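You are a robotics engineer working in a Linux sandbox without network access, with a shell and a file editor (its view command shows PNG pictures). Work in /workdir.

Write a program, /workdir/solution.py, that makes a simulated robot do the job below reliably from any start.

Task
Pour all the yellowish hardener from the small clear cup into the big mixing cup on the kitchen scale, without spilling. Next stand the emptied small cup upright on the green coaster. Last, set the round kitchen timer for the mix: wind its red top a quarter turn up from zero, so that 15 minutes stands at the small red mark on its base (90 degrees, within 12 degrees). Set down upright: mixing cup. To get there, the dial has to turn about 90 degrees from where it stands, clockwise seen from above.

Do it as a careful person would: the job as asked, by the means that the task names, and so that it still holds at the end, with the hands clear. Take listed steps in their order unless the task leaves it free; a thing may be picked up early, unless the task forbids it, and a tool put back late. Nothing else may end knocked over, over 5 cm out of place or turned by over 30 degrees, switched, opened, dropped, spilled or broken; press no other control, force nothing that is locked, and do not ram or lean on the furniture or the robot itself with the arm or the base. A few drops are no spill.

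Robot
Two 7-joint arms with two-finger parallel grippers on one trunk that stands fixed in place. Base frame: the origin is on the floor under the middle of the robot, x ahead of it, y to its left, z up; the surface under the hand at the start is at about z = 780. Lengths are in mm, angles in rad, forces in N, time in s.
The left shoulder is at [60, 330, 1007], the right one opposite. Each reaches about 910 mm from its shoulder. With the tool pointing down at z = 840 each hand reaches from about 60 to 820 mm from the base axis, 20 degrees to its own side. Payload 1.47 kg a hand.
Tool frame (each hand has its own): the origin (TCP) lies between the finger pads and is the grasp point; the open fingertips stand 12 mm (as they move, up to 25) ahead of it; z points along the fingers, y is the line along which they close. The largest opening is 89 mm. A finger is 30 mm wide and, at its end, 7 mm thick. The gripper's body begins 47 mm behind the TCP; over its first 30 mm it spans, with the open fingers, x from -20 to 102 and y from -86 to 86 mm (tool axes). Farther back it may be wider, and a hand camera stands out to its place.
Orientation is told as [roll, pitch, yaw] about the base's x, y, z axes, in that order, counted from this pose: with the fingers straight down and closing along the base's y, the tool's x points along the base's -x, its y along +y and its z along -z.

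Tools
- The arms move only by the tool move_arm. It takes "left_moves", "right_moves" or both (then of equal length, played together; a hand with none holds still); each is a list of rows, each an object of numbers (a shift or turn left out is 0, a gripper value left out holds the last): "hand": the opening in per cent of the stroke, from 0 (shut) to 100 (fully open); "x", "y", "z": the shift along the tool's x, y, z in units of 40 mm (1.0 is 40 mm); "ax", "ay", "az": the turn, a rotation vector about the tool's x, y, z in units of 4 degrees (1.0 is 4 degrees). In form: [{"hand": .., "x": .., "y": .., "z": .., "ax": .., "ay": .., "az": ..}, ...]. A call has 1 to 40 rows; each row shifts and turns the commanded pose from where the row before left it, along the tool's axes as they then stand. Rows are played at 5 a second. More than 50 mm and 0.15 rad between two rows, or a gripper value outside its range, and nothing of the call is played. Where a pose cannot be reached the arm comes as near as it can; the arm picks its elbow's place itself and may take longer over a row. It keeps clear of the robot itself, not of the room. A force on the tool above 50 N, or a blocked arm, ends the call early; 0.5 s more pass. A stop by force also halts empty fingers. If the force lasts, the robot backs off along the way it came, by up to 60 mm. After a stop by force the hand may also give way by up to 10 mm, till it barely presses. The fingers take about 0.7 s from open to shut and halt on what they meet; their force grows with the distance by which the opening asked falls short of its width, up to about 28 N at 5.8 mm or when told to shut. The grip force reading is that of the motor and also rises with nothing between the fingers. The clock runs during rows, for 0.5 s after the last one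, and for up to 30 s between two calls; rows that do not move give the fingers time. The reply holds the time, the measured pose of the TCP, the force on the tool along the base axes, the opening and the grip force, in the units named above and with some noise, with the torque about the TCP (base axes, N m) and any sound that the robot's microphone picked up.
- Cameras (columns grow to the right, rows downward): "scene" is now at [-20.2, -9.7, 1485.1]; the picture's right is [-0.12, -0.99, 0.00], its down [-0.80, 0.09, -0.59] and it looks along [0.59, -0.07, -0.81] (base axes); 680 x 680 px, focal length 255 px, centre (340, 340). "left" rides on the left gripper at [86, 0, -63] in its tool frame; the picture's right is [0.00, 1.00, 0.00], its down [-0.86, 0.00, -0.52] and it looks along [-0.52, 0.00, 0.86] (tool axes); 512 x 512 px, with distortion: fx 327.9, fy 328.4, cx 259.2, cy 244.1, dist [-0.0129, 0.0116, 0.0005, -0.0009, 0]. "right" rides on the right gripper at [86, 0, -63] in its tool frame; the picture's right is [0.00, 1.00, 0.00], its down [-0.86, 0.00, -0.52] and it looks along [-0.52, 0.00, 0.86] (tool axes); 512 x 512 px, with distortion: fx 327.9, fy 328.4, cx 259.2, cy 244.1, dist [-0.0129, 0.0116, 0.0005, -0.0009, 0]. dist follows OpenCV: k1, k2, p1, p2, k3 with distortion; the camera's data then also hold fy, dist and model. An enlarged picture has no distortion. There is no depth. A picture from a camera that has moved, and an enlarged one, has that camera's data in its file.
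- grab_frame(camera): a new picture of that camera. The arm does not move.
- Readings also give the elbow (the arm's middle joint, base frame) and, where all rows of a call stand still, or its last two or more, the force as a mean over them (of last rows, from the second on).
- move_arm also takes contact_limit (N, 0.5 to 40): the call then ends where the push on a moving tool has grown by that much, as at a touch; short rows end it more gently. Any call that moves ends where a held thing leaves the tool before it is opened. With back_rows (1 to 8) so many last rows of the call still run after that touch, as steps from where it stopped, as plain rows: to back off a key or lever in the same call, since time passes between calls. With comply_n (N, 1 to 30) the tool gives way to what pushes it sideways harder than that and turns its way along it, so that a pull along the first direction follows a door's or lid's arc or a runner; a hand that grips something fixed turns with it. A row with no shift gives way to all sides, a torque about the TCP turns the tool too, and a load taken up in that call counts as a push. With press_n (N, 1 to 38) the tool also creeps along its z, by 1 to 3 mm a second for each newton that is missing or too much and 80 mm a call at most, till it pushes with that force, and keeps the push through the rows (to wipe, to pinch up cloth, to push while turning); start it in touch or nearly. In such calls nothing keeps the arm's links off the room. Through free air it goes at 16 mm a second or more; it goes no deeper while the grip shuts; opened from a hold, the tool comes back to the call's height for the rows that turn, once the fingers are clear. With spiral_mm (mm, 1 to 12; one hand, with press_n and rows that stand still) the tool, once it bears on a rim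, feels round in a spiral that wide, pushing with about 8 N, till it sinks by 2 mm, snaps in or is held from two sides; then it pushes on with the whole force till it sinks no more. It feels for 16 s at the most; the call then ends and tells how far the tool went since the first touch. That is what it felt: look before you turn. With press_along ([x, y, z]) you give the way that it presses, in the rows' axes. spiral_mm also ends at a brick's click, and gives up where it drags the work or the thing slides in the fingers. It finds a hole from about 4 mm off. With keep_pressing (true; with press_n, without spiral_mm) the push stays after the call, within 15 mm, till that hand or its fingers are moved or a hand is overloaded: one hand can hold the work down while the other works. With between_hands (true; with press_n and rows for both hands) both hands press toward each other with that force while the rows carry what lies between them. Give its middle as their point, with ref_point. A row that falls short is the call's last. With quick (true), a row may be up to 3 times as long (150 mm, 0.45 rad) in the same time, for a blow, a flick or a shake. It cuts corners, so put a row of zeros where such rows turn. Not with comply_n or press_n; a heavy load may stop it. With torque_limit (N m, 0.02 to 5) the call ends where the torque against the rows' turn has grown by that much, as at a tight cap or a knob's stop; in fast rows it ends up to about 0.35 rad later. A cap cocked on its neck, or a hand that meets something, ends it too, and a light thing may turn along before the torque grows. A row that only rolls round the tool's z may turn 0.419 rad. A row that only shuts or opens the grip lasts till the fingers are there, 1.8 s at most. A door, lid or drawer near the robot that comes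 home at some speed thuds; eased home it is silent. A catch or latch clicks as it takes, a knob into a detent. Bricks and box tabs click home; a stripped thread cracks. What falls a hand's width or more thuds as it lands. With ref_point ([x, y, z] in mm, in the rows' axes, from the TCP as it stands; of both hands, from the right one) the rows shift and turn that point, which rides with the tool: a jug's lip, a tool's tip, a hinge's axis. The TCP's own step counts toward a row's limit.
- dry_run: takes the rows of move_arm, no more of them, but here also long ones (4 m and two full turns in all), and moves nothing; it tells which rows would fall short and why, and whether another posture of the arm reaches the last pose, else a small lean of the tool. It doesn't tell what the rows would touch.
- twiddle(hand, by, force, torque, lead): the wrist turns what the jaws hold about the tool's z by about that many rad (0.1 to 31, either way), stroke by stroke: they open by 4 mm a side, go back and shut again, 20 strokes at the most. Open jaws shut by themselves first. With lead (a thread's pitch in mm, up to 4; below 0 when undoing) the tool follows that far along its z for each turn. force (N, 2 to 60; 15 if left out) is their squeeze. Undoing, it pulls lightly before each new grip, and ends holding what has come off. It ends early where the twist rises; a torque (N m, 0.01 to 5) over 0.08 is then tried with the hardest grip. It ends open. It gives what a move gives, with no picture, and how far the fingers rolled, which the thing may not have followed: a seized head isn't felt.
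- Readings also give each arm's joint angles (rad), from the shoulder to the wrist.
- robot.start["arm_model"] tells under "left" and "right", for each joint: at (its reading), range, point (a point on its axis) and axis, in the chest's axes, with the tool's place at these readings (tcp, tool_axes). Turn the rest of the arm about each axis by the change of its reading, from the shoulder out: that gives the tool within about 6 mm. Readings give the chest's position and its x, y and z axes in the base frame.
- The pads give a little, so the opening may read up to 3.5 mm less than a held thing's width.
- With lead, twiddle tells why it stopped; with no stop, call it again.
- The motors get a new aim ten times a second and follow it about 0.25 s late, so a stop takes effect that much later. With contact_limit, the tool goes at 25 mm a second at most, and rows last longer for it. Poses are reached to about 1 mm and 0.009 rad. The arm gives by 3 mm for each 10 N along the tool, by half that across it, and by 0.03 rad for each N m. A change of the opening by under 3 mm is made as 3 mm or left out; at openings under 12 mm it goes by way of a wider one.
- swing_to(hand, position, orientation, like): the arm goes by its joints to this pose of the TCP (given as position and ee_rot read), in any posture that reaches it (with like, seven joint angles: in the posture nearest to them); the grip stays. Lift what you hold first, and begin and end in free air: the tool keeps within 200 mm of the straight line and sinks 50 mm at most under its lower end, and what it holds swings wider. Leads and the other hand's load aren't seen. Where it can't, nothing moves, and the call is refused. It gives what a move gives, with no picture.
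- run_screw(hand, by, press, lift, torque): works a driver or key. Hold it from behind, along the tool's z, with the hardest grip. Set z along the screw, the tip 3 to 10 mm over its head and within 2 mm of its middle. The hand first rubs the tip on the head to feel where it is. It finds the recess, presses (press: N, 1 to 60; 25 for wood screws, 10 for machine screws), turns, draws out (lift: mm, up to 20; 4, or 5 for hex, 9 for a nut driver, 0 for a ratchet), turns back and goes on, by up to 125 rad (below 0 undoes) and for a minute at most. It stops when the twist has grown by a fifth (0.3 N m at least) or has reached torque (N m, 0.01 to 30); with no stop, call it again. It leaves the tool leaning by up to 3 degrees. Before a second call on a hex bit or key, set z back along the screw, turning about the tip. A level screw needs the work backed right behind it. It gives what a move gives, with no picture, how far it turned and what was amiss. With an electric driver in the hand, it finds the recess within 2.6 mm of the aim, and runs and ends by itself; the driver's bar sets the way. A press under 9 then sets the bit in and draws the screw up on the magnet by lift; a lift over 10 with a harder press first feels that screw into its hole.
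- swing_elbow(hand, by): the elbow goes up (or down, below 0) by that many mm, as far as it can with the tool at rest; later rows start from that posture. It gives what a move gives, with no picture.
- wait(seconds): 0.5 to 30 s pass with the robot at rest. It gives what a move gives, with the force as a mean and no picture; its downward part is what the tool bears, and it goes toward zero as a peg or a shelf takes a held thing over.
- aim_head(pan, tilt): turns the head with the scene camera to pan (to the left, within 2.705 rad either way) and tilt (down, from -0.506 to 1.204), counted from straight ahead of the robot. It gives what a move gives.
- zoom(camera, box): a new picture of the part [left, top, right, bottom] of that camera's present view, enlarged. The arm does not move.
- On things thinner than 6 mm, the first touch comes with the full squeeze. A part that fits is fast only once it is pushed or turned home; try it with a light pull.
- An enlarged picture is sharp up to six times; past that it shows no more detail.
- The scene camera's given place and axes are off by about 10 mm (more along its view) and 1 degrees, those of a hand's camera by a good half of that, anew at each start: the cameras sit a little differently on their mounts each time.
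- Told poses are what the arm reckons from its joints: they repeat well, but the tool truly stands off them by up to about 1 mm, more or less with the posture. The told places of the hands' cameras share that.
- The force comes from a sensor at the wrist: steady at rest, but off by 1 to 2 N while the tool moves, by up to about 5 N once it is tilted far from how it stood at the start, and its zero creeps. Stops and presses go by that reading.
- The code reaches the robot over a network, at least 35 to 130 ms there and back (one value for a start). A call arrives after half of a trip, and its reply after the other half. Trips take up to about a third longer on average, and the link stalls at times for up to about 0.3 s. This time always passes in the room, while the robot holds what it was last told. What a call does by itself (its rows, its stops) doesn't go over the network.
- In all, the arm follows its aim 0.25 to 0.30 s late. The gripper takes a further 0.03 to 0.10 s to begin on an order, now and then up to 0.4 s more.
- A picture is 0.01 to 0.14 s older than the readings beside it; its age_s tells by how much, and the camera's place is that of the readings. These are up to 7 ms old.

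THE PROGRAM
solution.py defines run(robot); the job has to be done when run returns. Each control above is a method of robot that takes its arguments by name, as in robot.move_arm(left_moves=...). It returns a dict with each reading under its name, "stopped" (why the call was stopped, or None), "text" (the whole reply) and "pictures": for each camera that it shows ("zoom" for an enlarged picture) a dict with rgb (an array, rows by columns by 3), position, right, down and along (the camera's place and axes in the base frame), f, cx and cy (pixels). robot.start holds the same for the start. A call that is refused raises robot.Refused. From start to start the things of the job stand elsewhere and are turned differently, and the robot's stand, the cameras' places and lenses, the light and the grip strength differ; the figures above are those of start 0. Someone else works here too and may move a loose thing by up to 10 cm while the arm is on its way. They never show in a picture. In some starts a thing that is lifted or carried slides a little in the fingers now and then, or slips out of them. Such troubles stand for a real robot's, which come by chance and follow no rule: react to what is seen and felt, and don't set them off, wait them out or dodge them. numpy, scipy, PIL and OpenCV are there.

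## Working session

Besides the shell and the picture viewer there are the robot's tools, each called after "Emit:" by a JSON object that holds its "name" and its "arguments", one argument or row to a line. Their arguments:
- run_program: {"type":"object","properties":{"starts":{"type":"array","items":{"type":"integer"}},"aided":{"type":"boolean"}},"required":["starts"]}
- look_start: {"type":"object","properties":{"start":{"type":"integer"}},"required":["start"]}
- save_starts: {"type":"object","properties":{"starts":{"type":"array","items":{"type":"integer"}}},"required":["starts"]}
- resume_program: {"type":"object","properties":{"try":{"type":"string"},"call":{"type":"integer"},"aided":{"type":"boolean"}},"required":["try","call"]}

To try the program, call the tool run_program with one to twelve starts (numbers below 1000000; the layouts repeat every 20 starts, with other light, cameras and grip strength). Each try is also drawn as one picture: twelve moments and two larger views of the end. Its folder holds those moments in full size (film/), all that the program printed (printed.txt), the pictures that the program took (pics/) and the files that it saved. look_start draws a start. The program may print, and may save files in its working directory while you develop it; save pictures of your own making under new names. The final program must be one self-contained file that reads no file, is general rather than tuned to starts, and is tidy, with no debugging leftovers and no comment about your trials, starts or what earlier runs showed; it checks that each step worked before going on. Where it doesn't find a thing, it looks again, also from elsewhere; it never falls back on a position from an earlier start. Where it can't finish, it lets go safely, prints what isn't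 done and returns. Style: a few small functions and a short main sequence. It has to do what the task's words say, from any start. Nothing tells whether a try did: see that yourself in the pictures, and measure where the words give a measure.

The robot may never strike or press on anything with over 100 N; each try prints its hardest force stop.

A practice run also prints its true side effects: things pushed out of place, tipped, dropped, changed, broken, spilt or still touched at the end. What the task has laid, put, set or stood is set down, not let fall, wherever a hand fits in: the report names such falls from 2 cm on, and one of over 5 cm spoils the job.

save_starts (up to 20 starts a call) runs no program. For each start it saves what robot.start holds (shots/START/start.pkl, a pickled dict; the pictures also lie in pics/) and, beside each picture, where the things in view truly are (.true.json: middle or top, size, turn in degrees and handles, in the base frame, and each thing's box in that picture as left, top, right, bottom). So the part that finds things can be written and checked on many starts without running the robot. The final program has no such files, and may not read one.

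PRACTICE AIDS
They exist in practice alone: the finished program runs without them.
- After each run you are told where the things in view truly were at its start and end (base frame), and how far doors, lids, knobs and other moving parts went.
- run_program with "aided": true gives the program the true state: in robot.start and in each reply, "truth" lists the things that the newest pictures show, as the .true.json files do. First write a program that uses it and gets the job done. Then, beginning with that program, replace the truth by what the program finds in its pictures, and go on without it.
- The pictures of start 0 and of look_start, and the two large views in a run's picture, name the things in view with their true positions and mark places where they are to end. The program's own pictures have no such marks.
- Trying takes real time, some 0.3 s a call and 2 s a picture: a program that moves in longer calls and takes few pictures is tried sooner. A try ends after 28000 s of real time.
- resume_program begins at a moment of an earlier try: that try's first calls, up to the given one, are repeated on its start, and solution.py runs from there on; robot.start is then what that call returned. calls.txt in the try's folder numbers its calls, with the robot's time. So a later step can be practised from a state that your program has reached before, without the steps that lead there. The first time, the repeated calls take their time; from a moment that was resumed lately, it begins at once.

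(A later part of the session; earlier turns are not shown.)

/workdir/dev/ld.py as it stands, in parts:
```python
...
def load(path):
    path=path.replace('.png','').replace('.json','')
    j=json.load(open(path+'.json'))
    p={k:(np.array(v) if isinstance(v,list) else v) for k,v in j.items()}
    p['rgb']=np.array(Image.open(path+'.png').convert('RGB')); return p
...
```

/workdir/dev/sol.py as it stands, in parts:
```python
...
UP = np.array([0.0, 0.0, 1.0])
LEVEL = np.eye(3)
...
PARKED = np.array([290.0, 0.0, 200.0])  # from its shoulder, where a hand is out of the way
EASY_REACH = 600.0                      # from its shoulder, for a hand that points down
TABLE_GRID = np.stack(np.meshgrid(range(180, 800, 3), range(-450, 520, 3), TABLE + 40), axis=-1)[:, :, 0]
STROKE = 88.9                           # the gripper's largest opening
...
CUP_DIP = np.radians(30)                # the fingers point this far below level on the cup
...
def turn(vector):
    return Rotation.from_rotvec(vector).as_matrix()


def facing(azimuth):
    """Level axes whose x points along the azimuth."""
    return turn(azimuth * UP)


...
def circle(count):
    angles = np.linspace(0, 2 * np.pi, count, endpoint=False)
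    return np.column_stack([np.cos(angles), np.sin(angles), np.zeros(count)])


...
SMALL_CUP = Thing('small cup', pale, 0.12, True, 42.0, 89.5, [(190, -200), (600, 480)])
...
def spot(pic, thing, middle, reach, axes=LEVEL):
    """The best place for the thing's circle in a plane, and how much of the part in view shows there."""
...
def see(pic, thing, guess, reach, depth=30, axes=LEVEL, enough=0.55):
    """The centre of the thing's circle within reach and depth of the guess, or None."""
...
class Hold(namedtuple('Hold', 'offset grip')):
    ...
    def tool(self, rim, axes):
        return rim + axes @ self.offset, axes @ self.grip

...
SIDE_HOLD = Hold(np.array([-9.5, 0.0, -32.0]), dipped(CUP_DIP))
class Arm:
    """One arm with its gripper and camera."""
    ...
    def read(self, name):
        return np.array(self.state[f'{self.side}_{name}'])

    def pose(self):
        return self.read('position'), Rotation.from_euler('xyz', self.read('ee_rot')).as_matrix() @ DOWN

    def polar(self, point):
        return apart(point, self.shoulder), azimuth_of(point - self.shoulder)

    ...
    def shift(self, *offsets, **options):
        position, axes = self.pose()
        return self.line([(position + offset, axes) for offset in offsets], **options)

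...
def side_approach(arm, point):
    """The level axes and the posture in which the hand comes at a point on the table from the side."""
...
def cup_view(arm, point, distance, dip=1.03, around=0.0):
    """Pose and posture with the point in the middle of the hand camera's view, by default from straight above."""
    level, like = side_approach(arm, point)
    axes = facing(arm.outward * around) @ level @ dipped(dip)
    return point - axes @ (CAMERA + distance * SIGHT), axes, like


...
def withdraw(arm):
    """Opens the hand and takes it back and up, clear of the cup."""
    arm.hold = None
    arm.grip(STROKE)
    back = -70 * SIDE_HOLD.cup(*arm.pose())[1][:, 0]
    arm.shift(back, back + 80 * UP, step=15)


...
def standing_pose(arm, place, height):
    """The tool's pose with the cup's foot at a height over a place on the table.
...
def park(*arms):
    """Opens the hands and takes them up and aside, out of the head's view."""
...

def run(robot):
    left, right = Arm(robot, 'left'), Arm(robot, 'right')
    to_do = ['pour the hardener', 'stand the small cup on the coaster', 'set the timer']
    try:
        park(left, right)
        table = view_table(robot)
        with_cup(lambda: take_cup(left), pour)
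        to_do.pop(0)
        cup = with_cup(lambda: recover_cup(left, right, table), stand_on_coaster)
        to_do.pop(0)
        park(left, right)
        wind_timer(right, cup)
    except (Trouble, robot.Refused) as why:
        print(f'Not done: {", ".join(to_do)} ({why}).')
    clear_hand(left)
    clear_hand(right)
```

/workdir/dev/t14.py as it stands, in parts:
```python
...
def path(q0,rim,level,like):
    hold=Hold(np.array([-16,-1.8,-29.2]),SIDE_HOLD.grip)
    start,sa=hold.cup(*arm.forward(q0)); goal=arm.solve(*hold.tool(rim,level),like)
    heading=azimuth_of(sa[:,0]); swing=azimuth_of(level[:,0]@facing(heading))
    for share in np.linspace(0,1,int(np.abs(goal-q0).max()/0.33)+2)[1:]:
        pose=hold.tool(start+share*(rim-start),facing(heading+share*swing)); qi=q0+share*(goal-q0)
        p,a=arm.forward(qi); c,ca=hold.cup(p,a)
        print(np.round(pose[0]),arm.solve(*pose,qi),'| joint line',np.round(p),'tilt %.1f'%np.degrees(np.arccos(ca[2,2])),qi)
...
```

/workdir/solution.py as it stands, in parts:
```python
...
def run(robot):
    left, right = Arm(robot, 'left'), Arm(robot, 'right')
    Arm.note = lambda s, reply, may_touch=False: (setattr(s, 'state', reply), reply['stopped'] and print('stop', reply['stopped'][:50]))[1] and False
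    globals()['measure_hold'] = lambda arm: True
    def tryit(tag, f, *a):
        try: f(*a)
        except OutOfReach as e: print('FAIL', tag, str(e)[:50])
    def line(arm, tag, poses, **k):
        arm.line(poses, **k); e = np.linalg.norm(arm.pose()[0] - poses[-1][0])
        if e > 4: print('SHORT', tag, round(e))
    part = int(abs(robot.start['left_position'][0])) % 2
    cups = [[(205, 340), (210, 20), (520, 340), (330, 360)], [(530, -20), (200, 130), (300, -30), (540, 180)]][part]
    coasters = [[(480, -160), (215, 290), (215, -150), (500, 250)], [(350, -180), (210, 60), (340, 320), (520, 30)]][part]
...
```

Emit:
{"name": "run_program", "arguments": {
  "starts": [0,2],
  "aided": true
}}

```text
start 0: the program ran to its end; ended at 408 s after 243 calls; force stops 2, the hardest at 64 N; side effects: none; picture: runs/031_start0/film.png
truly, at the start (base frame, mm): small mixing cup middle [294.0, 117.0, 825.0], turned -168.0 degrees; mixing cup middle [799.0, 135.0, 882.0], turned 75.0 degrees; resin coaster middle [267.0, -35.0, 784.0], turned 167.0 degrees; dial middle [261.0, -160.0, 828.0], turned to 0.0 degrees (shut 0.0, open 355.0)
truly, at the end (base frame, mm): small mixing cup middle [354.0, 145.0, 825.0], turned -130.0 degrees; mixing cup middle [799.0, 135.0, 882.0], turned 75.0 degrees; resin coaster middle [267.0, -35.0, 784.0], turned 167.0 degrees; dial middle [261.0, -160.0, 828.0], turned to 0.0 degrees (shut 0.0, open 355.0); latex glove middle [559.0, -644.0, 853.0]; latex glove middle [569.0, -672.0, 846.0]; glove box middle [573.0, -681.0, 813.0], turned -84.0 degrees; kitchen timer middle [261.0, -160.0, 797.0], turned 57.0 degrees; glove box middle [597.0, -156.0, 812.0], turned -98.0 degrees
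truly, parts that move: dial turns from 0 (shut) to 355 (open) degrees: 0 at the start, 0 to 0 on the way, 0 at the end; tare key slides from 0 (shut) to 2 (open) mm: -0 at the start, -0 to -0 on the way, -0 at the end; power key slides from 0 (shut) to 2 (open) mm: -0 at the start, -0 to -0 on the way, -0 at the end
stop stopped in row 2 (left hand): the force on the too
SHORT ('reach', (530, -20)) 18
stop stopped in row 7 (left hand): the force on the too
SHORT ('stand', (210, 60)) 23
SHORT ('reach', (300, -30)) 9
SHORT ('reach', (300, -30)) 9
done 1

start 2: the program ran to its end; ended at 422 s after 248 calls; force stops 0; side effects: none; picture: runs/031_start2/film.png
truly, at the start (base frame, mm): small mixing cup middle [224.0, 263.0, 825.0], turned -83.0 degrees; mixing cup middle [799.0, 135.0, 882.0], turned 75.0 degrees; resin coaster middle [331.0, 113.0, 784.0], turned 107.0 degrees; dial middle [427.0, -5.0, 828.0], turned to 0.0 degrees (shut 0.0, open 355.0); kitchen timer middle [427.0, -5.0, 797.0], turned 96.0 degrees
truly, at the end (base frame, mm): small mixing cup middle [224.0, 263.0, 825.0], turned -83.0 degrees; mixing cup middle [799.0, 135.0, 882.0], turned 75.0 degrees; resin coaster middle [331.0, 113.0, 784.0], turned 107.0 degrees; dial middle [422.0, 18.0, 828.0], turned to 0.0 degrees (shut 0.0, open 355.0); kitchen timer middle [422.0, 18.0, 797.0], turned 97.0 degrees; glove box middle [597.0, -156.0, 812.0], turned -98.0 degrees
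truly, parts that move: dial turns from 0 (shut) to 355 (open) degrees: 0 at the start, 0 to 0 on the way, 0 at the end; power key slides from 0 (shut) to 2 (open) mm: -0 at the start, -0 to -0 on the way, -0 at the end; tare key slides from 0 (shut) to 2 (open) mm: -0 at the start, -0 to -0 on the way, -0 at the end
FAIL ('hover', (205, 340)) it found no way there; nothing moved
FAIL ('view', 0, (205, 340)) it found no way there; nothing moved
FAIL ('view', 2, (205, 340)) it found no way there; nothing moved
SHORT ('reach', (205, 340)) 20
FAIL ('check', (215, 290)) it found no way there; nothing moved
done 0
```

```bash
cd /workdir && python3 - <<'E'
s = open('dev/sol.py').read()
def rep(a, b, n=1):
    global s
    assert s.count(a) == n, (s.count(a), a)
    s = s.replace(a, b)
open('dev/tour3.py','w').write('''
def run(robot):
    left, right = Arm(robot, 'left'), Arm(robot, 'right')
    Arm.note = lambda s, reply, may_touch=False: (setattr(s, 'state', reply), reply['stopped'] and print('stop', reply['stopped'][:90], reply['left_ft_force'], reply['left_position'], reply['left_elbow']))[1] and False
    def tryit(tag, f, *a):
        try: f(*a)
        except OutOfReach as e: print('FAIL', tag)
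    def line(arm, tag, poses, **k):
        arm.line(poses, **k); e = np.linalg.norm(arm.pose()[0] - poses[-1][0])
        if e > 3: print('SHORT', tag, round(e), [l[:200] for l in arm.state['text'].split(chr(10)) if 'short' in l or 'reach' in l])
    for c in [(220, 285), (220, 315), (220, 350), (232, 330), (245, 330), (530, -20), (500, -30)]:
        park(left, right)
        rim = np.r_[c, 869.5]; tryit(('hover', c), hover_empty, left, rim)
        aside = 1.1 if left.polar(rim)[0] > 330 else -1.2
        for i, v in enumerate([cup_view(left, rim, 270), cup_view(left, rim, 180, around=aside), cup_view(left, rim, 180), cup_view(left, rim, 190, CUP_DIP)]):
            tryit(('view', i, c), left.swing, *v)
        level, like = side_approach(left, rim)
        for o in ([-70, 0, 20], [-45, 0, 0], [0, 0, 0]):
            line(left, ('reach', o[0], c), [SIDE_HOLD.tool(rim + level @ o, level)])
            if left.state['stopped']: robot.grab_frame(camera='scene'); robot.grab_frame(camera='left')
        left.shift(100 * UP)
''')
E
cat dev/sol.py dev/tour3.py > solution.py; python3 -c "import solution"; head -60 runs/031_start0/calls.txt | tr '\n' ';' | cut -c1-1500
```

```text
1 1.1 s swing_to;2 2.3 s swing_to;3 3.4 s swing_to;4 4.5 s swing_to;5 5.8 s swing_to;6 7.0 s swing_to;7 8.1 s swing_to;8 9.2 s swing_to;9 10.3 s swing_to;10 11.6 s swing_to;11 12.7 s swing_to;12 13.8 s swing_to;13 15.0 s swing_to;14 16.1 s swing_to;15 17.3 s swing_to;16 18.4 s swing_to;17 19.5 s swing_to;18 24.1 s swing_to;19 24.9 s swing_to;20 27.7 s swing_to;21 30.4 s swing_to;22 32.7 s swing_to;23 34.0 s move_arm;24 35.0 s move_arm;25 36.2 s move_arm;26 37.8 s move_arm;27 38.9 s swing_to;28 40.0 s swing_to;29 41.0 s swing_to;30 42.1 s swing_to;31 43.4 s swing_to;32 44.6 s swing_to;33 45.9 s swing_to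;34 47.4 s swing_to;35 48.6 s swing_to;36 49.7 s swing_to;37 51.5 s swing_to;38 54.3 s move_arm;39 55.3 s move_arm;40 58.1 s move_arm;41 60.7 s swing_to;42 62.0 s swing_to;43 63.1 s swing_to;44 65.0 s swing_to;45 66.2 s swing_to;46 67.5 s swing_to;47 68.6 s swing_to;48 69.9 s swing_to;49 71.8 s swing_to;50 73.0 s swing_to;51 74.1 s swing_to;52 75.0 s swing_to;53 79.9 s swing_to;54 80.7 s swing_to;55 83.0 s swing_to;56 85.2 s swing_to;57 86.6 s swing_to;58 87.8 s move_arm;59 88.8 s move_arm;60 89.9 s move_arm;
```

Emit:
{"name": "run_program", "arguments": {
  "starts": [17],
  "aided": true
}}

```text
start 17: the program ran to its end; ended at 209 s after 158 calls; force stops 0; side effects: none; picture: runs/032_start17/film.png
truly, at the start (base frame, mm): small mixing cup middle [236.0, 82.0, 825.0], turned -101.0 degrees; mixing cup middle [799.0, 85.0, 882.0], turned 75.0 degrees; resin coaster middle [261.0, -56.0, 784.0], turned -173.0 degrees; dial middle [263.0, -331.0, 828.0], turned to 0.0 degrees (shut 0.0, open 355.0)
truly, at the end (base frame, mm): small mixing cup middle [236.0, 82.0, 825.0], turned -101.0 degrees; mixing cup middle [799.0, 85.0, 882.0], turned 75.0 degrees; resin coaster middle [261.0, -56.0, 784.0], turned -173.0 degrees; dial middle [263.0, -331.0, 828.0], turned to 0.0 degrees (shut 0.0, open 355.0); glove box middle [597.0, -206.0, 812.0], turned -98.0 degrees; tare key middle [736.0, 26.0, 801.0], slid to -0.0 (shut 0.0, open 2.0); power key middle [719.0, 104.0, 801.0], slid to -0.0 (shut 0.0, open 2.0); kitchen scale middle [792.0, 79.0, 792.0], turned -78.0 degrees; funnel middle [650.0, 340.0, 846.0], turned 110.0 degrees; kitchen timer middle [263.0, -331.0, 797.0], turned 161.0 degrees
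truly, parts that move: dial turns from 0 (shut) to 355 (open) degrees: 0 at the start, 0 to 0 on the way, 0 at the end; power key slides from 0 (shut) to 2 (open) mm: -0 at the start, -0 to -0 on the way, -0 at the end; tare key slides from 0 (shut) to 2 (open) mm: -0 at the start, -0 to -0 on the way, -0 at the end
FAIL ('view', 2, (220, 285))
FAIL ('hover', (220, 315))
FAIL ('view', 0, (220, 315))
FAIL ('view', 2, (220, 315))
stop stopped in row 2 (left hand): the arm was blocked (arm near the robot's body); the command [-0.4, 0.2, 0.5] [217.8, 324.2, 939.7] [104.1, 402.0, 1292.3]
FAIL ('hover', (220, 350))
FAIL ('view', 0, (220, 350))
FAIL ('view', 2, (220, 350))
stop stopped in row 3 (left hand): the arm was blocked (arm near the robot's body); the command [-0.4, 0.0, 0.8] [215.8, 359.0, 953.3] [83.0, 397.9, 1296.0]
FAIL ('view', 2, (232, 330))
stop stopped in row 3 (left hand): the arm was blocked (arm near the robot's body); the command [-0.3, -0.3, 0.4] [229.8, 339.6, 951.0] [93.1, 400.9, 1294.1]
```

```bash
cd /workdir && python3 - <<'E'
s = open('dev/sol.py').read()
def rep(a, b, n=1):
    global s
    assert s.count(a) == n, (s.count(a), a)
    s = s.replace(a, b)
rep('''    """Pose and posture with the point in the middle of the hand camera's view, by default from straight above."""
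    level, like''', '''    """Pose and posture with the point in the hand camera's view, by default from straight above."""
    reach, radial = arm.polar(point)
    point = point + max(CRAMPED - reach, 0) * facing(radial)[:, 0]
    level, like''')
rep("EASY_REACH = 600.0                      # from its shoulder, for a hand that points down\n",
    "EASY_REACH = 600.0                      # from its shoulder, for a hand that points down\n"
    "CRAMPED = 200.0                         # nearer to its shoulder, a raised hand meets its own arm\n")
open('dev/sol.py', 'w').write(s)
t=open('dev/tour3.py').read()
t=t.replace("[(220, 285), (220, 315), (220, 350), (232, 330), (245, 330), (530, -20), (500, -30)]","[(220, 285), (220, 315), (220, 345), (215, 250), (232, 330)]")
t=t.replace("        left.shift(100 * UP)\n","""        left.shift(100 * UP); left.hold = SIDE_HOLD
        tryit(('big', c), hover_before_big, left, np.array([799., 185, 964])); tryit(('coaster', c), hover_loaded, left, rim)
        line(left, ('stand', c), [standing_pose(left, rim, h) for h in (90, 9)])
        withdraw(left); tryit(('check', c), hover_empty, left, rim)
""").replace("    def tryit","    globals()['measure_hold'] = lambda arm: True\n    def tryit")
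open('dev/tour3.py','w').write(t)
E
cat dev/sol.py dev/tour3.py > solution.py; python3 -c "import solution"
```

```text
(no output)
```

Emit:
{"name": "run_program", "arguments": {
  "starts": [12],
  "aided": true
}}

```text
start 12: the program ran to its end; ended at 240 s after 178 calls; force stops 0; side effects: none; picture: runs/033_start12/film.png
truly, at the start (base frame, mm): small mixing cup middle [497.0, 18.0, 825.0], turned 122.0 degrees; mixing cup middle [849.0, 135.0, 882.0], turned 75.0 degrees; resin coaster middle [348.0, 23.0, 784.0], turned -144.0 degrees; dial middle [332.0, -226.0, 828.0], turned to 0.0 degrees (shut 0.0, open 355.0); kitchen timer middle [332.0, -226.0, 797.0], turned -50.0 degrees
truly, at the end (base frame, mm): small mixing cup middle [497.0, 18.0, 825.0], turned 122.0 degrees; mixing cup middle [849.0, 135.0, 882.0], turned 75.0 degrees; resin coaster middle [348.0, 23.0, 784.0], turned -144.0 degrees; dial middle [332.0, -226.0, 828.0], turned to 0.0 degrees (shut 0.0, open 355.0); kitchen timer middle [332.0, -226.0, 797.0], turned -50.0 degrees
truly, parts that move: dial turns from 0 (shut) to 355 (open) degrees: 0 at the start, 0 to 0 on the way, 0 at the end; power key slides from 0 (shut) to 2 (open) mm: -0 at the start, -0 to -0 on the way, -0 at the end; tare key slides from 0 (shut) to 2 (open) mm: -0 at the start, -0 to -0 on the way, -0 at the end
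```

```bash
cd /workdir && cp dev/sol.py solution.py && cp dev/sol.py dev/final_v6.py && python3 -c "import solution" && awk 'length > 120' solution.py; sed -n 1,36p solution.py; grep -n "#" solution.py | grep -v -- "-----" | sed -n 10,40p
```

```text
"""Pour the hardener into the mixing cup, stand the small cup on the coaster, wind the timer.

Every thing of the job shows as a level circle of known size: a pale rim or a coloured disc.
The head camera gives a first guess, a hand camera the exact place. Lengths in mm, angles in rad.
"""
from collections import namedtuple
from contextlib import suppress

import cv2
import numpy as np
from scipy.ndimage import median_filter, uniform_filter, uniform_filter1d
from scipy.optimize import least_squares
from scipy.spatial.transform import Rotation

TABLE = 780.0
TRIES = 5
UP = np.array([0.0, 0.0, 1.0])
LEVEL = np.eye(3)
DOWN = np.diag([-1.0, 1.0, -1.0])       # tool axes at roll, pitch and yaw 0
CAMERA = np.array([86.0, 0.0, -63.0])   # hand camera's place and view, in tool axes
SIGHT = np.array([-0.517, 0.0, 0.856])
PARKED = np.array([290.0, 0.0, 200.0])  # from its shoulder, where a hand is out of the way
EASY_REACH = 600.0                      # from its shoulder, for a hand that points down
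CRAMPED = 200.0                         # nearer to its shoulder, a raised hand meets its own arm
TABLE_GRID = np.stack(np.meshgrid(range(180, 800, 3), range(-450, 520, 3), TABLE + 40), axis=-1)[:, :, 0]
STROKE = 88.9                           # the gripper's largest opening
PINCH = 6.0                             # N; a gentle pinch suits the light, tapered cup
CUP_DIP = np.radians(30)                # the fingers point this far below level on the cup
POUR_POSTURE = np.array([-0.2, 0.62, 0.6, 1.45, -1.45, 0.38, 1.25])
# the cup's tilt in degrees, and the height of its lip over the mixing cup's rim
POUR_PATH = [(0, 125), (20, 115), (40, 95), (50, 80), (60, 70), (70, 62), (90, 58), (105, 58), (120, 62)]
WIND = 90                               # degrees that the timer is to show
RUN_DOWN = 2.5                          # degrees that it runs down while it is read


class Trouble(Exception):
32:WIND = 90                               # degrees that the timer is to show
33:RUN_DOWN = 2.5                          # degrees that it runs down while it is read
100:# A circle to look for: the shade that it shows in, its size, its height over the table and the area to search.
109:TAPER = 0.12                            # the slope of the small cup's wall
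110:GAP = 4.0                               # an outline is compared with what lies this far to each side
218:        self.outward = 1 if side == 'left' else -1      # the arms are mirror images of each other
219:        self.high_up = self.shoulder + [340, -130 * self.outward, 100]      # room to change the posture
220:        self.mount = np.zeros(6)        # shift and turn of the camera from its told place
221:        self.opening = STROKE           # the opening last asked for
223:        self.free_place = None          # where this hand first took the cup
```

Emit:
{"name": "run_program", "arguments": {
  "starts": [30400,30421,30442,30463,30484,30505,30526,30547,30568,30589,30610,30631]
}}

```text
start 30400: the program ran to its end; ended at 182 s after 154 calls; force stops 0; side effects: none; picture: runs/034_start30400/film.png
truly, at the start (base frame, mm): small mixing cup middle [294.0, 117.0, 825.0], turned -168.0 degrees; mixing cup middle [799.0, 135.0, 882.0], turned 75.0 degrees; resin coaster middle [267.0, -35.0, 784.0], turned 167.0 degrees; dial middle [261.0, -160.0, 828.0], turned to 0.0 degrees (shut 0.0, open 355.0); kitchen timer middle [261.0, -160.0, 797.0], turned 57.0 degrees
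truly, at the end (base frame, mm): small mixing cup middle [267.0, -35.0, 834.0], turned -171.0 degrees; mixing cup middle [799.0, 135.0, 882.0], turned 75.0 degrees; resin coaster middle [267.0, -35.0, 784.0], turned 167.0 degrees; dial middle [261.0, -159.0, 828.0], turned to 90.1 degrees (shut 0.0, open 355.0); kitchen timer middle [261.0, -159.0, 797.0], turned 56.0 degrees; glove box middle [597.0, -156.0, 812.0], turned -98.0 degrees
truly, parts that move: dial turns from 0 (shut) to 355 (open) degrees: 0 at the start, 0 to 92 on the way, 90.1 at the end; power key slides from 0 (shut) to 2 (open) mm: -0 at the start, -0 to -0 on the way, -0 at the end; tare key slides from 0 (shut) to 2 (open) mm: -0 at the start, -0 to -0 on the way, -0 at the end

start 30421: the program ran to its end; ended at 183 s after 153 calls; force stops 0; side effects: none; picture: runs/034_start30421/film.png
truly, at the start (base frame, mm): small mixing cup middle [387.0, 174.0, 825.0], turned 49.0 degrees; mixing cup middle [799.0, 85.0, 882.0], turned 75.0 degrees; resin coaster middle [425.0, -77.0, 784.0], turned -141.0 degrees; dial middle [236.0, -281.0, 828.0], turned to 0.0 degrees (shut 0.0, open 355.0)
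truly, at the end (base frame, mm): small mixing cup middle [424.0, -75.0, 834.0], turned 46.0 degrees; mixing cup middle [799.0, 85.0, 882.0], turned 75.0 degrees; resin coaster middle [425.0, -77.0, 784.0], turned -141.0 degrees; dial middle [236.0, -281.0, 828.0], turned to 90.4 degrees (shut 0.0, open 355.0); kitchen timer middle [236.0, -281.0, 797.0], turned 82.0 degrees; glove box middle [597.0, -206.0, 812.0], turned -97.0 degrees
truly, parts that move: dial turns from 0 (shut) to 355 (open) degrees: 0 at the start, 0 to 92.3 on the way, 90.4 at the end; power key slides from 0 (shut) to 2 (open) mm: -0 at the start, -0 to -0 on the way, -0 at the end; tare key slides from 0 (shut) to 2 (open) mm: -0 at the start, -0 to -0 on the way, -0 at the end

start 30442: the program ran to its end; ended at 185 s after 159 calls; force stops 0; side effects: none; picture: runs/034_start30442/film.png
truly, at the start (base frame, mm): small mixing cup middle [224.0, 263.0, 825.0], turned -83.0 degrees; mixing cup middle [799.0, 135.0, 882.0], turned 75.0 degrees; resin coaster middle [331.0, 113.0, 784.0], turned 107.0 degrees; dial middle [427.0, -5.0, 828.0], turned to 0.0 degrees (shut 0.0, open 355.0); kitchen timer middle [427.0, -5.0, 797.0], turned 96.0 degrees
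truly, at the end (base frame, mm): small mixing cup middle [330.0, 48.0, 831.0], turned -71.0 degrees; mixing cup middle [799.0, 135.0, 882.0], turned 75.0 degrees; resin coaster middle [331.0, 113.0, 784.0], turned 107.0 degrees; dial middle [427.0, -5.0, 828.0], turned to 0.0 degrees (shut 0.0, open 355.0); kitchen timer middle [427.0, -5.0, 797.0], turned 96.0 degrees; funnel middle [650.0, 390.0, 846.0], turned 110.0 degrees
truly, parts that move: dial turns from 0 (shut) to 355 (open) degrees: 0 at the start, 0 to 0 on the way, 0 at the end; power key slides from 0 (shut) to 2 (open) mm: -0 at the start, -0 to -0 on the way, -0 at the end; tare key slides from 0 (shut) to 2 (open) mm: -0 at the start, -0 to -0 on the way, -0 at the end
Once more: the cup slipped out of the fingers.
Not done: stand the small cup on the coaster, set the timer (the small cup could not be gripped).

start 30463: the program ran to its end; ended at 191 s after 154 calls; force stops 0; side effects: none; picture: runs/034_start30463/film.png
truly, at the start (base frame, mm): small mixing cup middle [452.0, 260.0, 825.0], turned -3.0 degrees; mixing cup middle [849.0, 135.0, 882.0], turned 75.0 degrees; resin coaster middle [302.0, 238.0, 784.0], turned 98.0 degrees; dial middle [342.0, -302.0, 828.0], turned to 0.0 degrees (shut 0.0, open 355.0)
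truly, at the end (base frame, mm): small mixing cup middle [303.0, 239.0, 834.0], turned -30.0 degrees; mixing cup middle [849.0, 135.0, 882.0], turned 75.0 degrees; resin coaster middle [302.0, 238.0, 784.0], turned 98.0 degrees; dial middle [342.0, -302.0, 828.0], turned to 90.4 degrees (shut 0.0, open 355.0); kitchen timer middle [342.0, -302.0, 797.0], turned 66.0 degrees; glove box middle [647.0, -156.0, 812.0], turned -97.0 degrees
truly, parts that move: dial turns from 0 (shut) to 355 (open) degrees: 0 at the start, 0 to 92.2 on the way, 90.4 at the end; power key slides from 0 (shut) to 2 (open) mm: -0 at the start, -0 to -0 on the way, -0 at the end; tare key slides from 0 (shut) to 2 (open) mm: -0 at the start, -0 to -0 on the way, -0 at the end

start 30484: the program ran to its end; ended at 185 s after 154 calls; force stops 0; side effects: none; picture: runs/034_start30484/film.png
truly, at the start (base frame, mm): small mixing cup middle [463.0, 24.0, 825.0], turned -43.0 degrees; mixing cup middle [849.0, 85.0, 882.0], turned 75.0 degrees; resin coaster middle [314.0, -20.0, 784.0], turned -149.0 degrees; dial middle [374.0, -427.0, 828.0], turned to 0.0 degrees (shut 0.0, open 355.0)
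truly, at the end (base frame, mm): small mixing cup middle [314.0, -19.0, 834.0], turned -68.0 degrees; mixing cup middle [849.0, 85.0, 882.0], turned 75.0 degrees; resin coaster middle [314.0, -20.0, 784.0], turned -149.0 degrees; dial middle [375.0, -427.0, 828.0], turned to 89.7 degrees (shut 0.0, open 355.0); kitchen timer middle [375.0, -427.0, 797.0], turned -142.0 degrees; glove box middle [647.0, -206.0, 812.0], turned -98.0 degrees; latex glove middle [619.0, -722.0, 846.0]; glove box middle [623.0, -731.0, 813.0], turned -84.0 degrees
truly, parts that move: dial turns from 0 (shut) to 355 (open) degrees: 0 at the start, 0 to 91.8 on the way, 89.7 at the end; power key slides from 0 (shut) to 2 (open) mm: -0 at the start, -0 to -0 on the way, -0 at the end; tare key slides from 0 (shut) to 2 (open) mm: -0 at the start, -0 to -0 on the way, -0 at the end

start 30505: the program ran to its end; ended at 189 s after 156 calls; force stops 0; side effects: none; picture: runs/034_start30505/film.png
truly, at the start (base frame, mm): small mixing cup middle [423.0, 158.0, 825.0], turned -161.0 degrees; mixing cup middle [799.0, 85.0, 882.0], turned 75.0 degrees; resin coaster middle [234.0, 184.0, 784.0], turned 180.0 degrees; dial middle [283.0, -405.0, 828.0], turned to 0.0 degrees (shut 0.0, open 355.0)
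truly, at the end (base frame, mm): small mixing cup middle [235.0, 184.0, 834.0], turned 167.0 degrees; mixing cup middle [799.0, 85.0, 882.0], turned 75.0 degrees; resin coaster middle [234.0, 184.0, 784.0], turned 180.0 degrees; dial middle [284.0, -405.0, 828.0], turned to 89.9 degrees (shut 0.0, open 355.0); kitchen timer middle [284.0, -405.0, 797.0], turned 50.0 degrees; glove box middle [597.0, -206.0, 812.0], turned -98.0 degrees; latex glove middle [559.0, -694.0, 853.0]; latex glove middle [569.0, -722.0, 846.0]
truly, parts that move: dial turns from 0 (shut) to 355 (open) degrees: 0 at the start, 0 to 92 on the way, 89.9 at the end; power key slides from 0 (shut) to 2 (open) mm: -0 at the start, -0 to -0 on the way, -0 at the end; tare key slides from 0 (shut) to 2 (open) mm: -0 at the start, -0 to -0 on the way, -0 at the end

start 30526: the program ran to its end; ended at 177 s after 156 calls; force stops 0; side effects: none; picture: runs/034_start30526/film.png
truly, at the start (base frame, mm): small mixing cup middle [267.0, 199.0, 825.0], turned -33.0 degrees; mixing cup middle [799.0, 185.0, 882.0], turned 75.0 degrees; resin coaster middle [312.0, 54.0, 784.0], turned 168.0 degrees; dial middle [340.0, -153.0, 828.0], turned to 0.0 degrees (shut 0.0, open 355.0); kitchen timer middle [340.0, -153.0, 797.0], turned -154.0 degrees
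truly, at the end (base frame, mm): small mixing cup middle [313.0, 55.0, 834.0], turned -32.0 degrees; mixing cup middle [799.0, 185.0, 882.0], turned 75.0 degrees; resin coaster middle [312.0, 54.0, 784.0], turned 168.0 degrees; dial middle [341.0, -153.0, 828.0], turned to 90.6 degrees (shut 0.0, open 355.0); kitchen timer middle [341.0, -153.0, 797.0], turned -154.0 degrees; glove box middle [597.0, -106.0, 812.0], turned -98.0 degrees
truly, parts that move: dial turns from 0 (shut) to 355 (open) degrees: 0 at the start, 0 to 92.4 on the way, 90.6 at the end; power key slides from 0 (shut) to 2 (open) mm: -0 at the start, -0 to -0 on the way, -0 at the end; tare key slides from 0 (shut) to 2 (open) mm: -0 at the start, -0 to -0 on the way, -0 at the end

start 30547: the program ran to its end; ended at 195 s after 155 calls; force stops 0; side effects: none; picture: runs/034_start30547/film.png
truly, at the start (base frame, mm): small mixing cup middle [223.0, 207.0, 825.0], turned -1.0 degrees; mixing cup middle [799.0, 135.0, 882.0], turned 75.0 degrees; resin coaster middle [255.0, -90.0, 784.0], turned -40.0 degrees; dial middle [393.0, -126.0, 828.0], turned to 0.0 degrees (shut 0.0, open 355.0); kitchen timer middle [393.0, -126.0, 797.0], turned -17.0 degrees
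truly, at the end (base frame, mm): small mixing cup middle [255.0, -90.0, 834.0], turned -2.0 degrees; mixing cup middle [799.0, 135.0, 882.0], turned 75.0 degrees; resin coaster middle [255.0, -90.0, 784.0], turned -40.0 degrees; dial middle [394.0, -126.0, 828.0], turned to 90.1 degrees (shut 0.0, open 355.0); kitchen timer middle [394.0, -126.0, 797.0], turned -17.0 degrees; glove box middle [597.0, -156.0, 812.0], turned -98.0 degrees; tare key middle [736.0, 76.0, 801.0], slid to -0.0 (shut 0.0, open 2.0)
truly, parts that move: dial turns from 0 (shut) to 355 (open) degrees: 0 at the start, 0 to 92.3 on the way, 90.1 at the end; power key slides from 0 (shut) to 2 (open) mm: -0 at the start, -0 to -0 on the way, -0 at the end; tare key slides from 0 (shut) to 2 (open) mm: -0 at the start, -0 to -0 on the way, -0 at the end

start 30568: the program ran to its end; ended at 188 s after 153 calls; force stops 0; side effects: none; picture: runs/034_start30568/film.png
truly, at the start (base frame, mm): small mixing cup middle [394.0, 91.0, 825.0], turned 2.0 degrees; mixing cup middle [849.0, 135.0, 882.0], turned 75.0 degrees; resin coaster middle [288.0, -52.0, 784.0], turned 90.0 degrees; dial middle [438.0, -171.0, 828.0], turned to 0.0 degrees (shut 0.0, open 355.0); kitchen timer middle [438.0, -171.0, 797.0], turned -45.0 degrees
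truly, at the end (base frame, mm): small mixing cup middle [288.0, -51.0, 834.0], turned -17.0 degrees; mixing cup middle [849.0, 135.0, 882.0], turned 75.0 degrees; resin coaster middle [288.0, -52.0, 784.0], turned 90.0 degrees; dial middle [439.0, -171.0, 828.0], turned to 90.0 degrees (shut 0.0, open 355.0); kitchen timer middle [439.0, -171.0, 797.0], turned -45.0 degrees; glove box middle [647.0, -156.0, 812.0], turned -98.0 degrees
truly, parts that move: dial turns from 0 (shut) to 355 (open) degrees: 0 at the start, 0 to 92.1 on the way, 90 at the end; tare key slides from 0 (shut) to 2 (open) mm: -0 at the start, -0 to -0 on the way, -0 at the end; power key slides from 0 (shut) to 2 (open) mm: -0 at the start, -0 to -0 on the way, -0 at the end

start 30589: the program ran to its end; ended at 184 s after 155 calls; force stops 0; side effects: none; picture: runs/034_start30589/film.png
truly, at the start (base frame, mm): small mixing cup middle [313.0, 132.0, 825.0], turned -83.0 degrees; mixing cup middle [849.0, 85.0, 882.0], turned 75.0 degrees; resin coaster middle [311.0, -31.0, 784.0], turned -14.0 degrees; dial middle [487.0, -282.0, 828.0], turned to 0.0 degrees (shut 0.0, open 355.0)
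truly, at the end (base frame, mm): small mixing cup middle [311.0, -31.0, 834.0], turned -79.0 degrees; mixing cup middle [849.0, 85.0, 882.0], turned 75.0 degrees; resin coaster middle [311.0, -31.0, 784.0], turned -14.0 degrees; dial middle [488.0, -282.0, 828.0], turned to 88.5 degrees (shut 0.0, open 355.0); kitchen timer middle [488.0, -282.0, 797.0], turned 17.0 degrees; glove box middle [647.0, -206.0, 812.0], turned -97.0 degrees; latex glove middle [609.0, -694.0, 853.0]
truly, parts that move: dial turns from 0 (shut) to 355 (open) degrees: 0 at the start, 0 to 90.6 on the way, 88.5 at the end; power key slides from 0 (shut) to 2 (open) mm: -0 at the start, -0 to -0 on the way, -0 at the end; tare key slides from 0 (shut) to 2 (open) mm: -0 at the start, -0 to -0 on the way, -0 at the end

start 30610: the program ran to its end; ended at 181 s after 155 calls; force stops 0; side effects: none; picture: runs/034_start30610/film.png
truly, at the start (base frame, mm): small mixing cup middle [435.0, 175.0, 825.0], turned 173.0 degrees; mixing cup middle [799.0, 85.0, 882.0], turned 75.0 degrees; resin coaster middle [291.0, 84.0, 784.0], turned 64.0 degrees; dial middle [400.0, -258.0, 828.0], turned to 0.0 degrees (shut 0.0, open 355.0); kitchen timer middle [400.0, -258.0, 797.0], turned -66.0 degrees
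truly, at the end (base frame, mm): small mixing cup middle [291.0, 84.0, 834.0], turned 141.0 degrees; mixing cup middle [799.0, 85.0, 882.0], turned 75.0 degrees; resin coaster middle [291.0, 84.0, 784.0], turned 64.0 degrees; dial middle [401.0, -258.0, 828.0], turned to 90.2 degrees (shut 0.0, open 355.0); kitchen timer middle [401.0, -258.0, 797.0], turned -66.0 degrees; glove box middle [597.0, -206.0, 812.0], turned -98.0 degrees
truly, parts that move: dial turns from 0 (shut) to 355 (open) degrees: 0 at the start, 0 to 92.4 on the way, 90.2 at the end; power key slides from 0 (shut) to 2 (open) mm: -0 at the start, -0 to -0 on the way, -0 at the end; tare key slides from 0 (shut) to 2 (open) mm: -0 at the start, -0 to -0 on the way, -0 at the end

start 30631: the program ran to its end; ended at 184 s after 153 calls; force stops 0; side effects: none; picture: runs/034_start30631/film.png
truly, at the start (base frame, mm): small mixing cup middle [277.0, 240.0, 825.0], turned -134.0 degrees; mixing cup middle [799.0, 135.0, 882.0], turned 75.0 degrees; resin coaster middle [331.0, 9.0, 784.0], turned -143.0 degrees; dial middle [304.0, -245.0, 828.0], turned to 0.0 degrees (shut 0.0, open 355.0)
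truly, at the end (base frame, mm): small mixing cup middle [331.0, 8.0, 834.0], turned -140.0 degrees; mixing cup middle [799.0, 135.0, 882.0], turned 75.0 degrees; resin coaster middle [331.0, 9.0, 784.0], turned -143.0 degrees; dial middle [305.0, -245.0, 828.0], turned to 90.5 degrees (shut 0.0, open 355.0); kitchen timer middle [305.0, -245.0, 797.0], turned -123.0 degrees; glove box middle [597.0, -156.0, 812.0], turned -98.0 degrees
truly, parts that move: dial turns from 0 (shut) to 355 (open) degrees: 0 at the start, 0 to 92.5 on the way, 90.5 at the end; power key slides from 0 (shut) to 2 (open) mm: -0 at the start, -0 to -0 on the way, -0 at the end; tare key slides from 0 (shut) to 2 (open) mm: -0 at the start, -0 to -0 on the way, -0 at the end
```

```bash
cd /workdir && d=runs/034_start30442; sed -n '84,200p' $d/calls.txt | awk '{printf "%s:%s:%s ",$1,$2,substr($4,1,4)}'; python3 - <<'E'
from PIL import Image, ImageDraw
import glob,re
fs=sorted(glob.glob('/workdir/runs/034_start30442/pics/*_left.png')+glob.glob('/workdir/runs/034_start30442/pics/*_zoom.png'))
fs=[f for f in fs if int(re.search(r'/(\d+)_\w+.png',f).group(1))>=100][:15]
im=Image.new('RGB',(5*256,3*256))
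for i,f in enumerate(fs):
    im.paste(Image.open(f).resize((256,256)),(i%5*256,i//5*256)); ImageDraw.Draw(im).text((i%5*256+3,i//5*256+3),f.split('/')[-1],fill='yellow')
im.save('/workdir/dev/m130.png')
E
```

```text
84:99.3:swin 85:100.5:swin 86:101.6:swin 87:102.6:swin 88:103.6:swin 89:103.7:grab 90:104.6:grab 91:105.5:grab 92:107.4:move 93:108.4:move 94:109.4:move 95:110.4:move 96:112.0:move 97:113.0:move 98:114.0:move 99:115.4:move 100:117.0:move 101:118.1:swin 102:119.2:swin 103:120.3:swin 104:121.4:swin 105:122.5:swin 106:123.7:swin 107:124.8:swin 108:126.0:swin 109:127.2:swin 110:128.3:swin 111:129.4:swin 112:130.2:swin 113:131.3:aim_ 114:131.3:grab 115:131.4:zoom 116:133.2:swin 117:133.2:grab 118:134.3:swin 119:134.4:grab 120:135.7:swin 121:136.8:swin 122:138.0:swin 123:139.1:swin 124:140.2:swin 125:141.3:swin 126:142.4:swin 127:143.6:swin 128:144.7:swin 129:145.7:move 130:147.0:swin 131:147.1:grab 132:149.3:swin 133:149.4:grab 134:150.4:move 135:153.2:move 136:155.0:swin 137:155.0:grab 138:157.3:swin 139:157.3:grab 140:158.4:move 141:161.2:move 142:162.9:swin 143:163.0:grab 144:165.2:swin 145:165.3:grab 146:166.3:move 147:169.1:move 148:170.9:swin 149:170.9:grab 150:173.2:swin 151:173.2:grab 152:174.3:move 153:177.1:move 154:178.8:swin 155:178.9:grab 156:181.1:swin 157:181.2:grab 158:182.2:move 159:185.0:move 
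```

View /workdir/dev/m130.png

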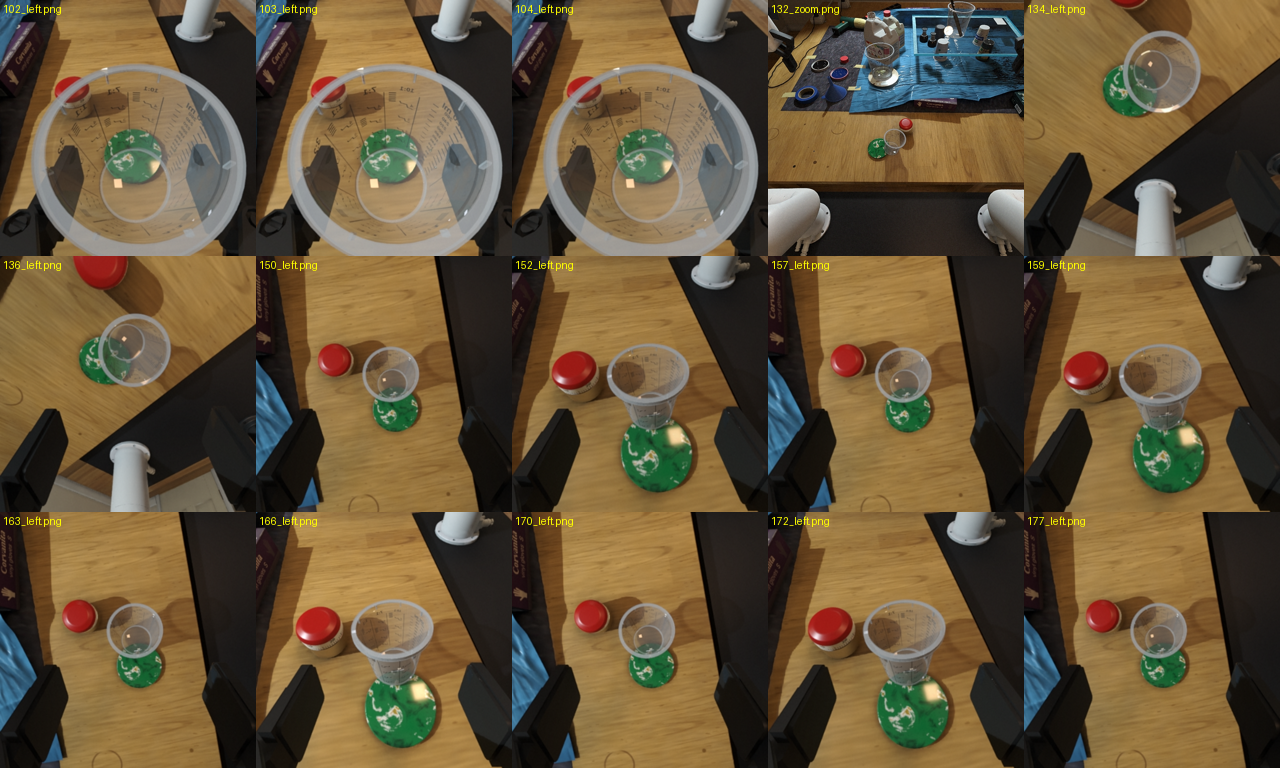

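```bash
cd /workdir && cat > dev/lean.py <<'E'
import sys, json, numpy as np
from PIL import Image
sys.path.insert(0,'dev')
from sol import *
np.set_printoptions(precision=1, suppress=True, linewidth=160)
def ld(d,n):
    j=json.load(open(f'{d}/pics/{n:03d}_left.json')); p={k:(np.array(v) if isinstance(v,list) else v) for k,v in j.items()}
    p['rgb']=np.asarray(Image.open(f'{d}/pics/{n:03d}_left.png').convert('RGB')); return p
d='runs/034_start30442'
def show(p,g):
    for name,ax in [('level',LEVEL)]+[(str(a),t) for a,t in zip(range(0,360,45),turn(0.16*circle(8)))]:
        sc=max(spot(p,SMALL_CUP,g+s*ax[:,2],20,ax)[1] for s in (-5,0,5))
        print('  ',name,'%.2f'%sc,see(p,SMALL_CUP,g,20,depth=5,axes=ax))
g=see(ld(d,150),SMALL_CUP,np.array([330,40,870.]),130); print(g); show(ld(d,150),g)
print('side'); show(ld(d,152),g)
import glob
print([f[-12:-9] for f in sorted(glob.glob(d+'/pics/*_left.png'))][:14])
E
python3 dev/lean.py
```

```text
[328.2  34.8 875.4]
   level 0.99 [328.2  34.8 875.4]
   0 1.00 [328.2  33.6 877.1]
   45 0.98 [329.2  33.9 876. ]
   90 0.98 [329.4  34.9 876.7]
   135 0.99 [329.   35.5 876.2]
   180 0.99 [328.3  35.7 876.2]
   225 0.97 [327.7  35.4 876.6]
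   270 0.90 [327.3  35.  877.9]
   315 0.98 [327.4  33.9 876.9]
side
   level 0.35 None
   0 0.67 [328.1  35.9 877.7]
   45 0.48 None
   90 0.40 None
   135 0.33 None
   180 0.28 None
   225 0.28 None
   270 0.24 None
   315 0.32 None
['000', '030', '033', '036', '039', '043', '046', '048', '050', '053', '058', '068', '069', '075']
```

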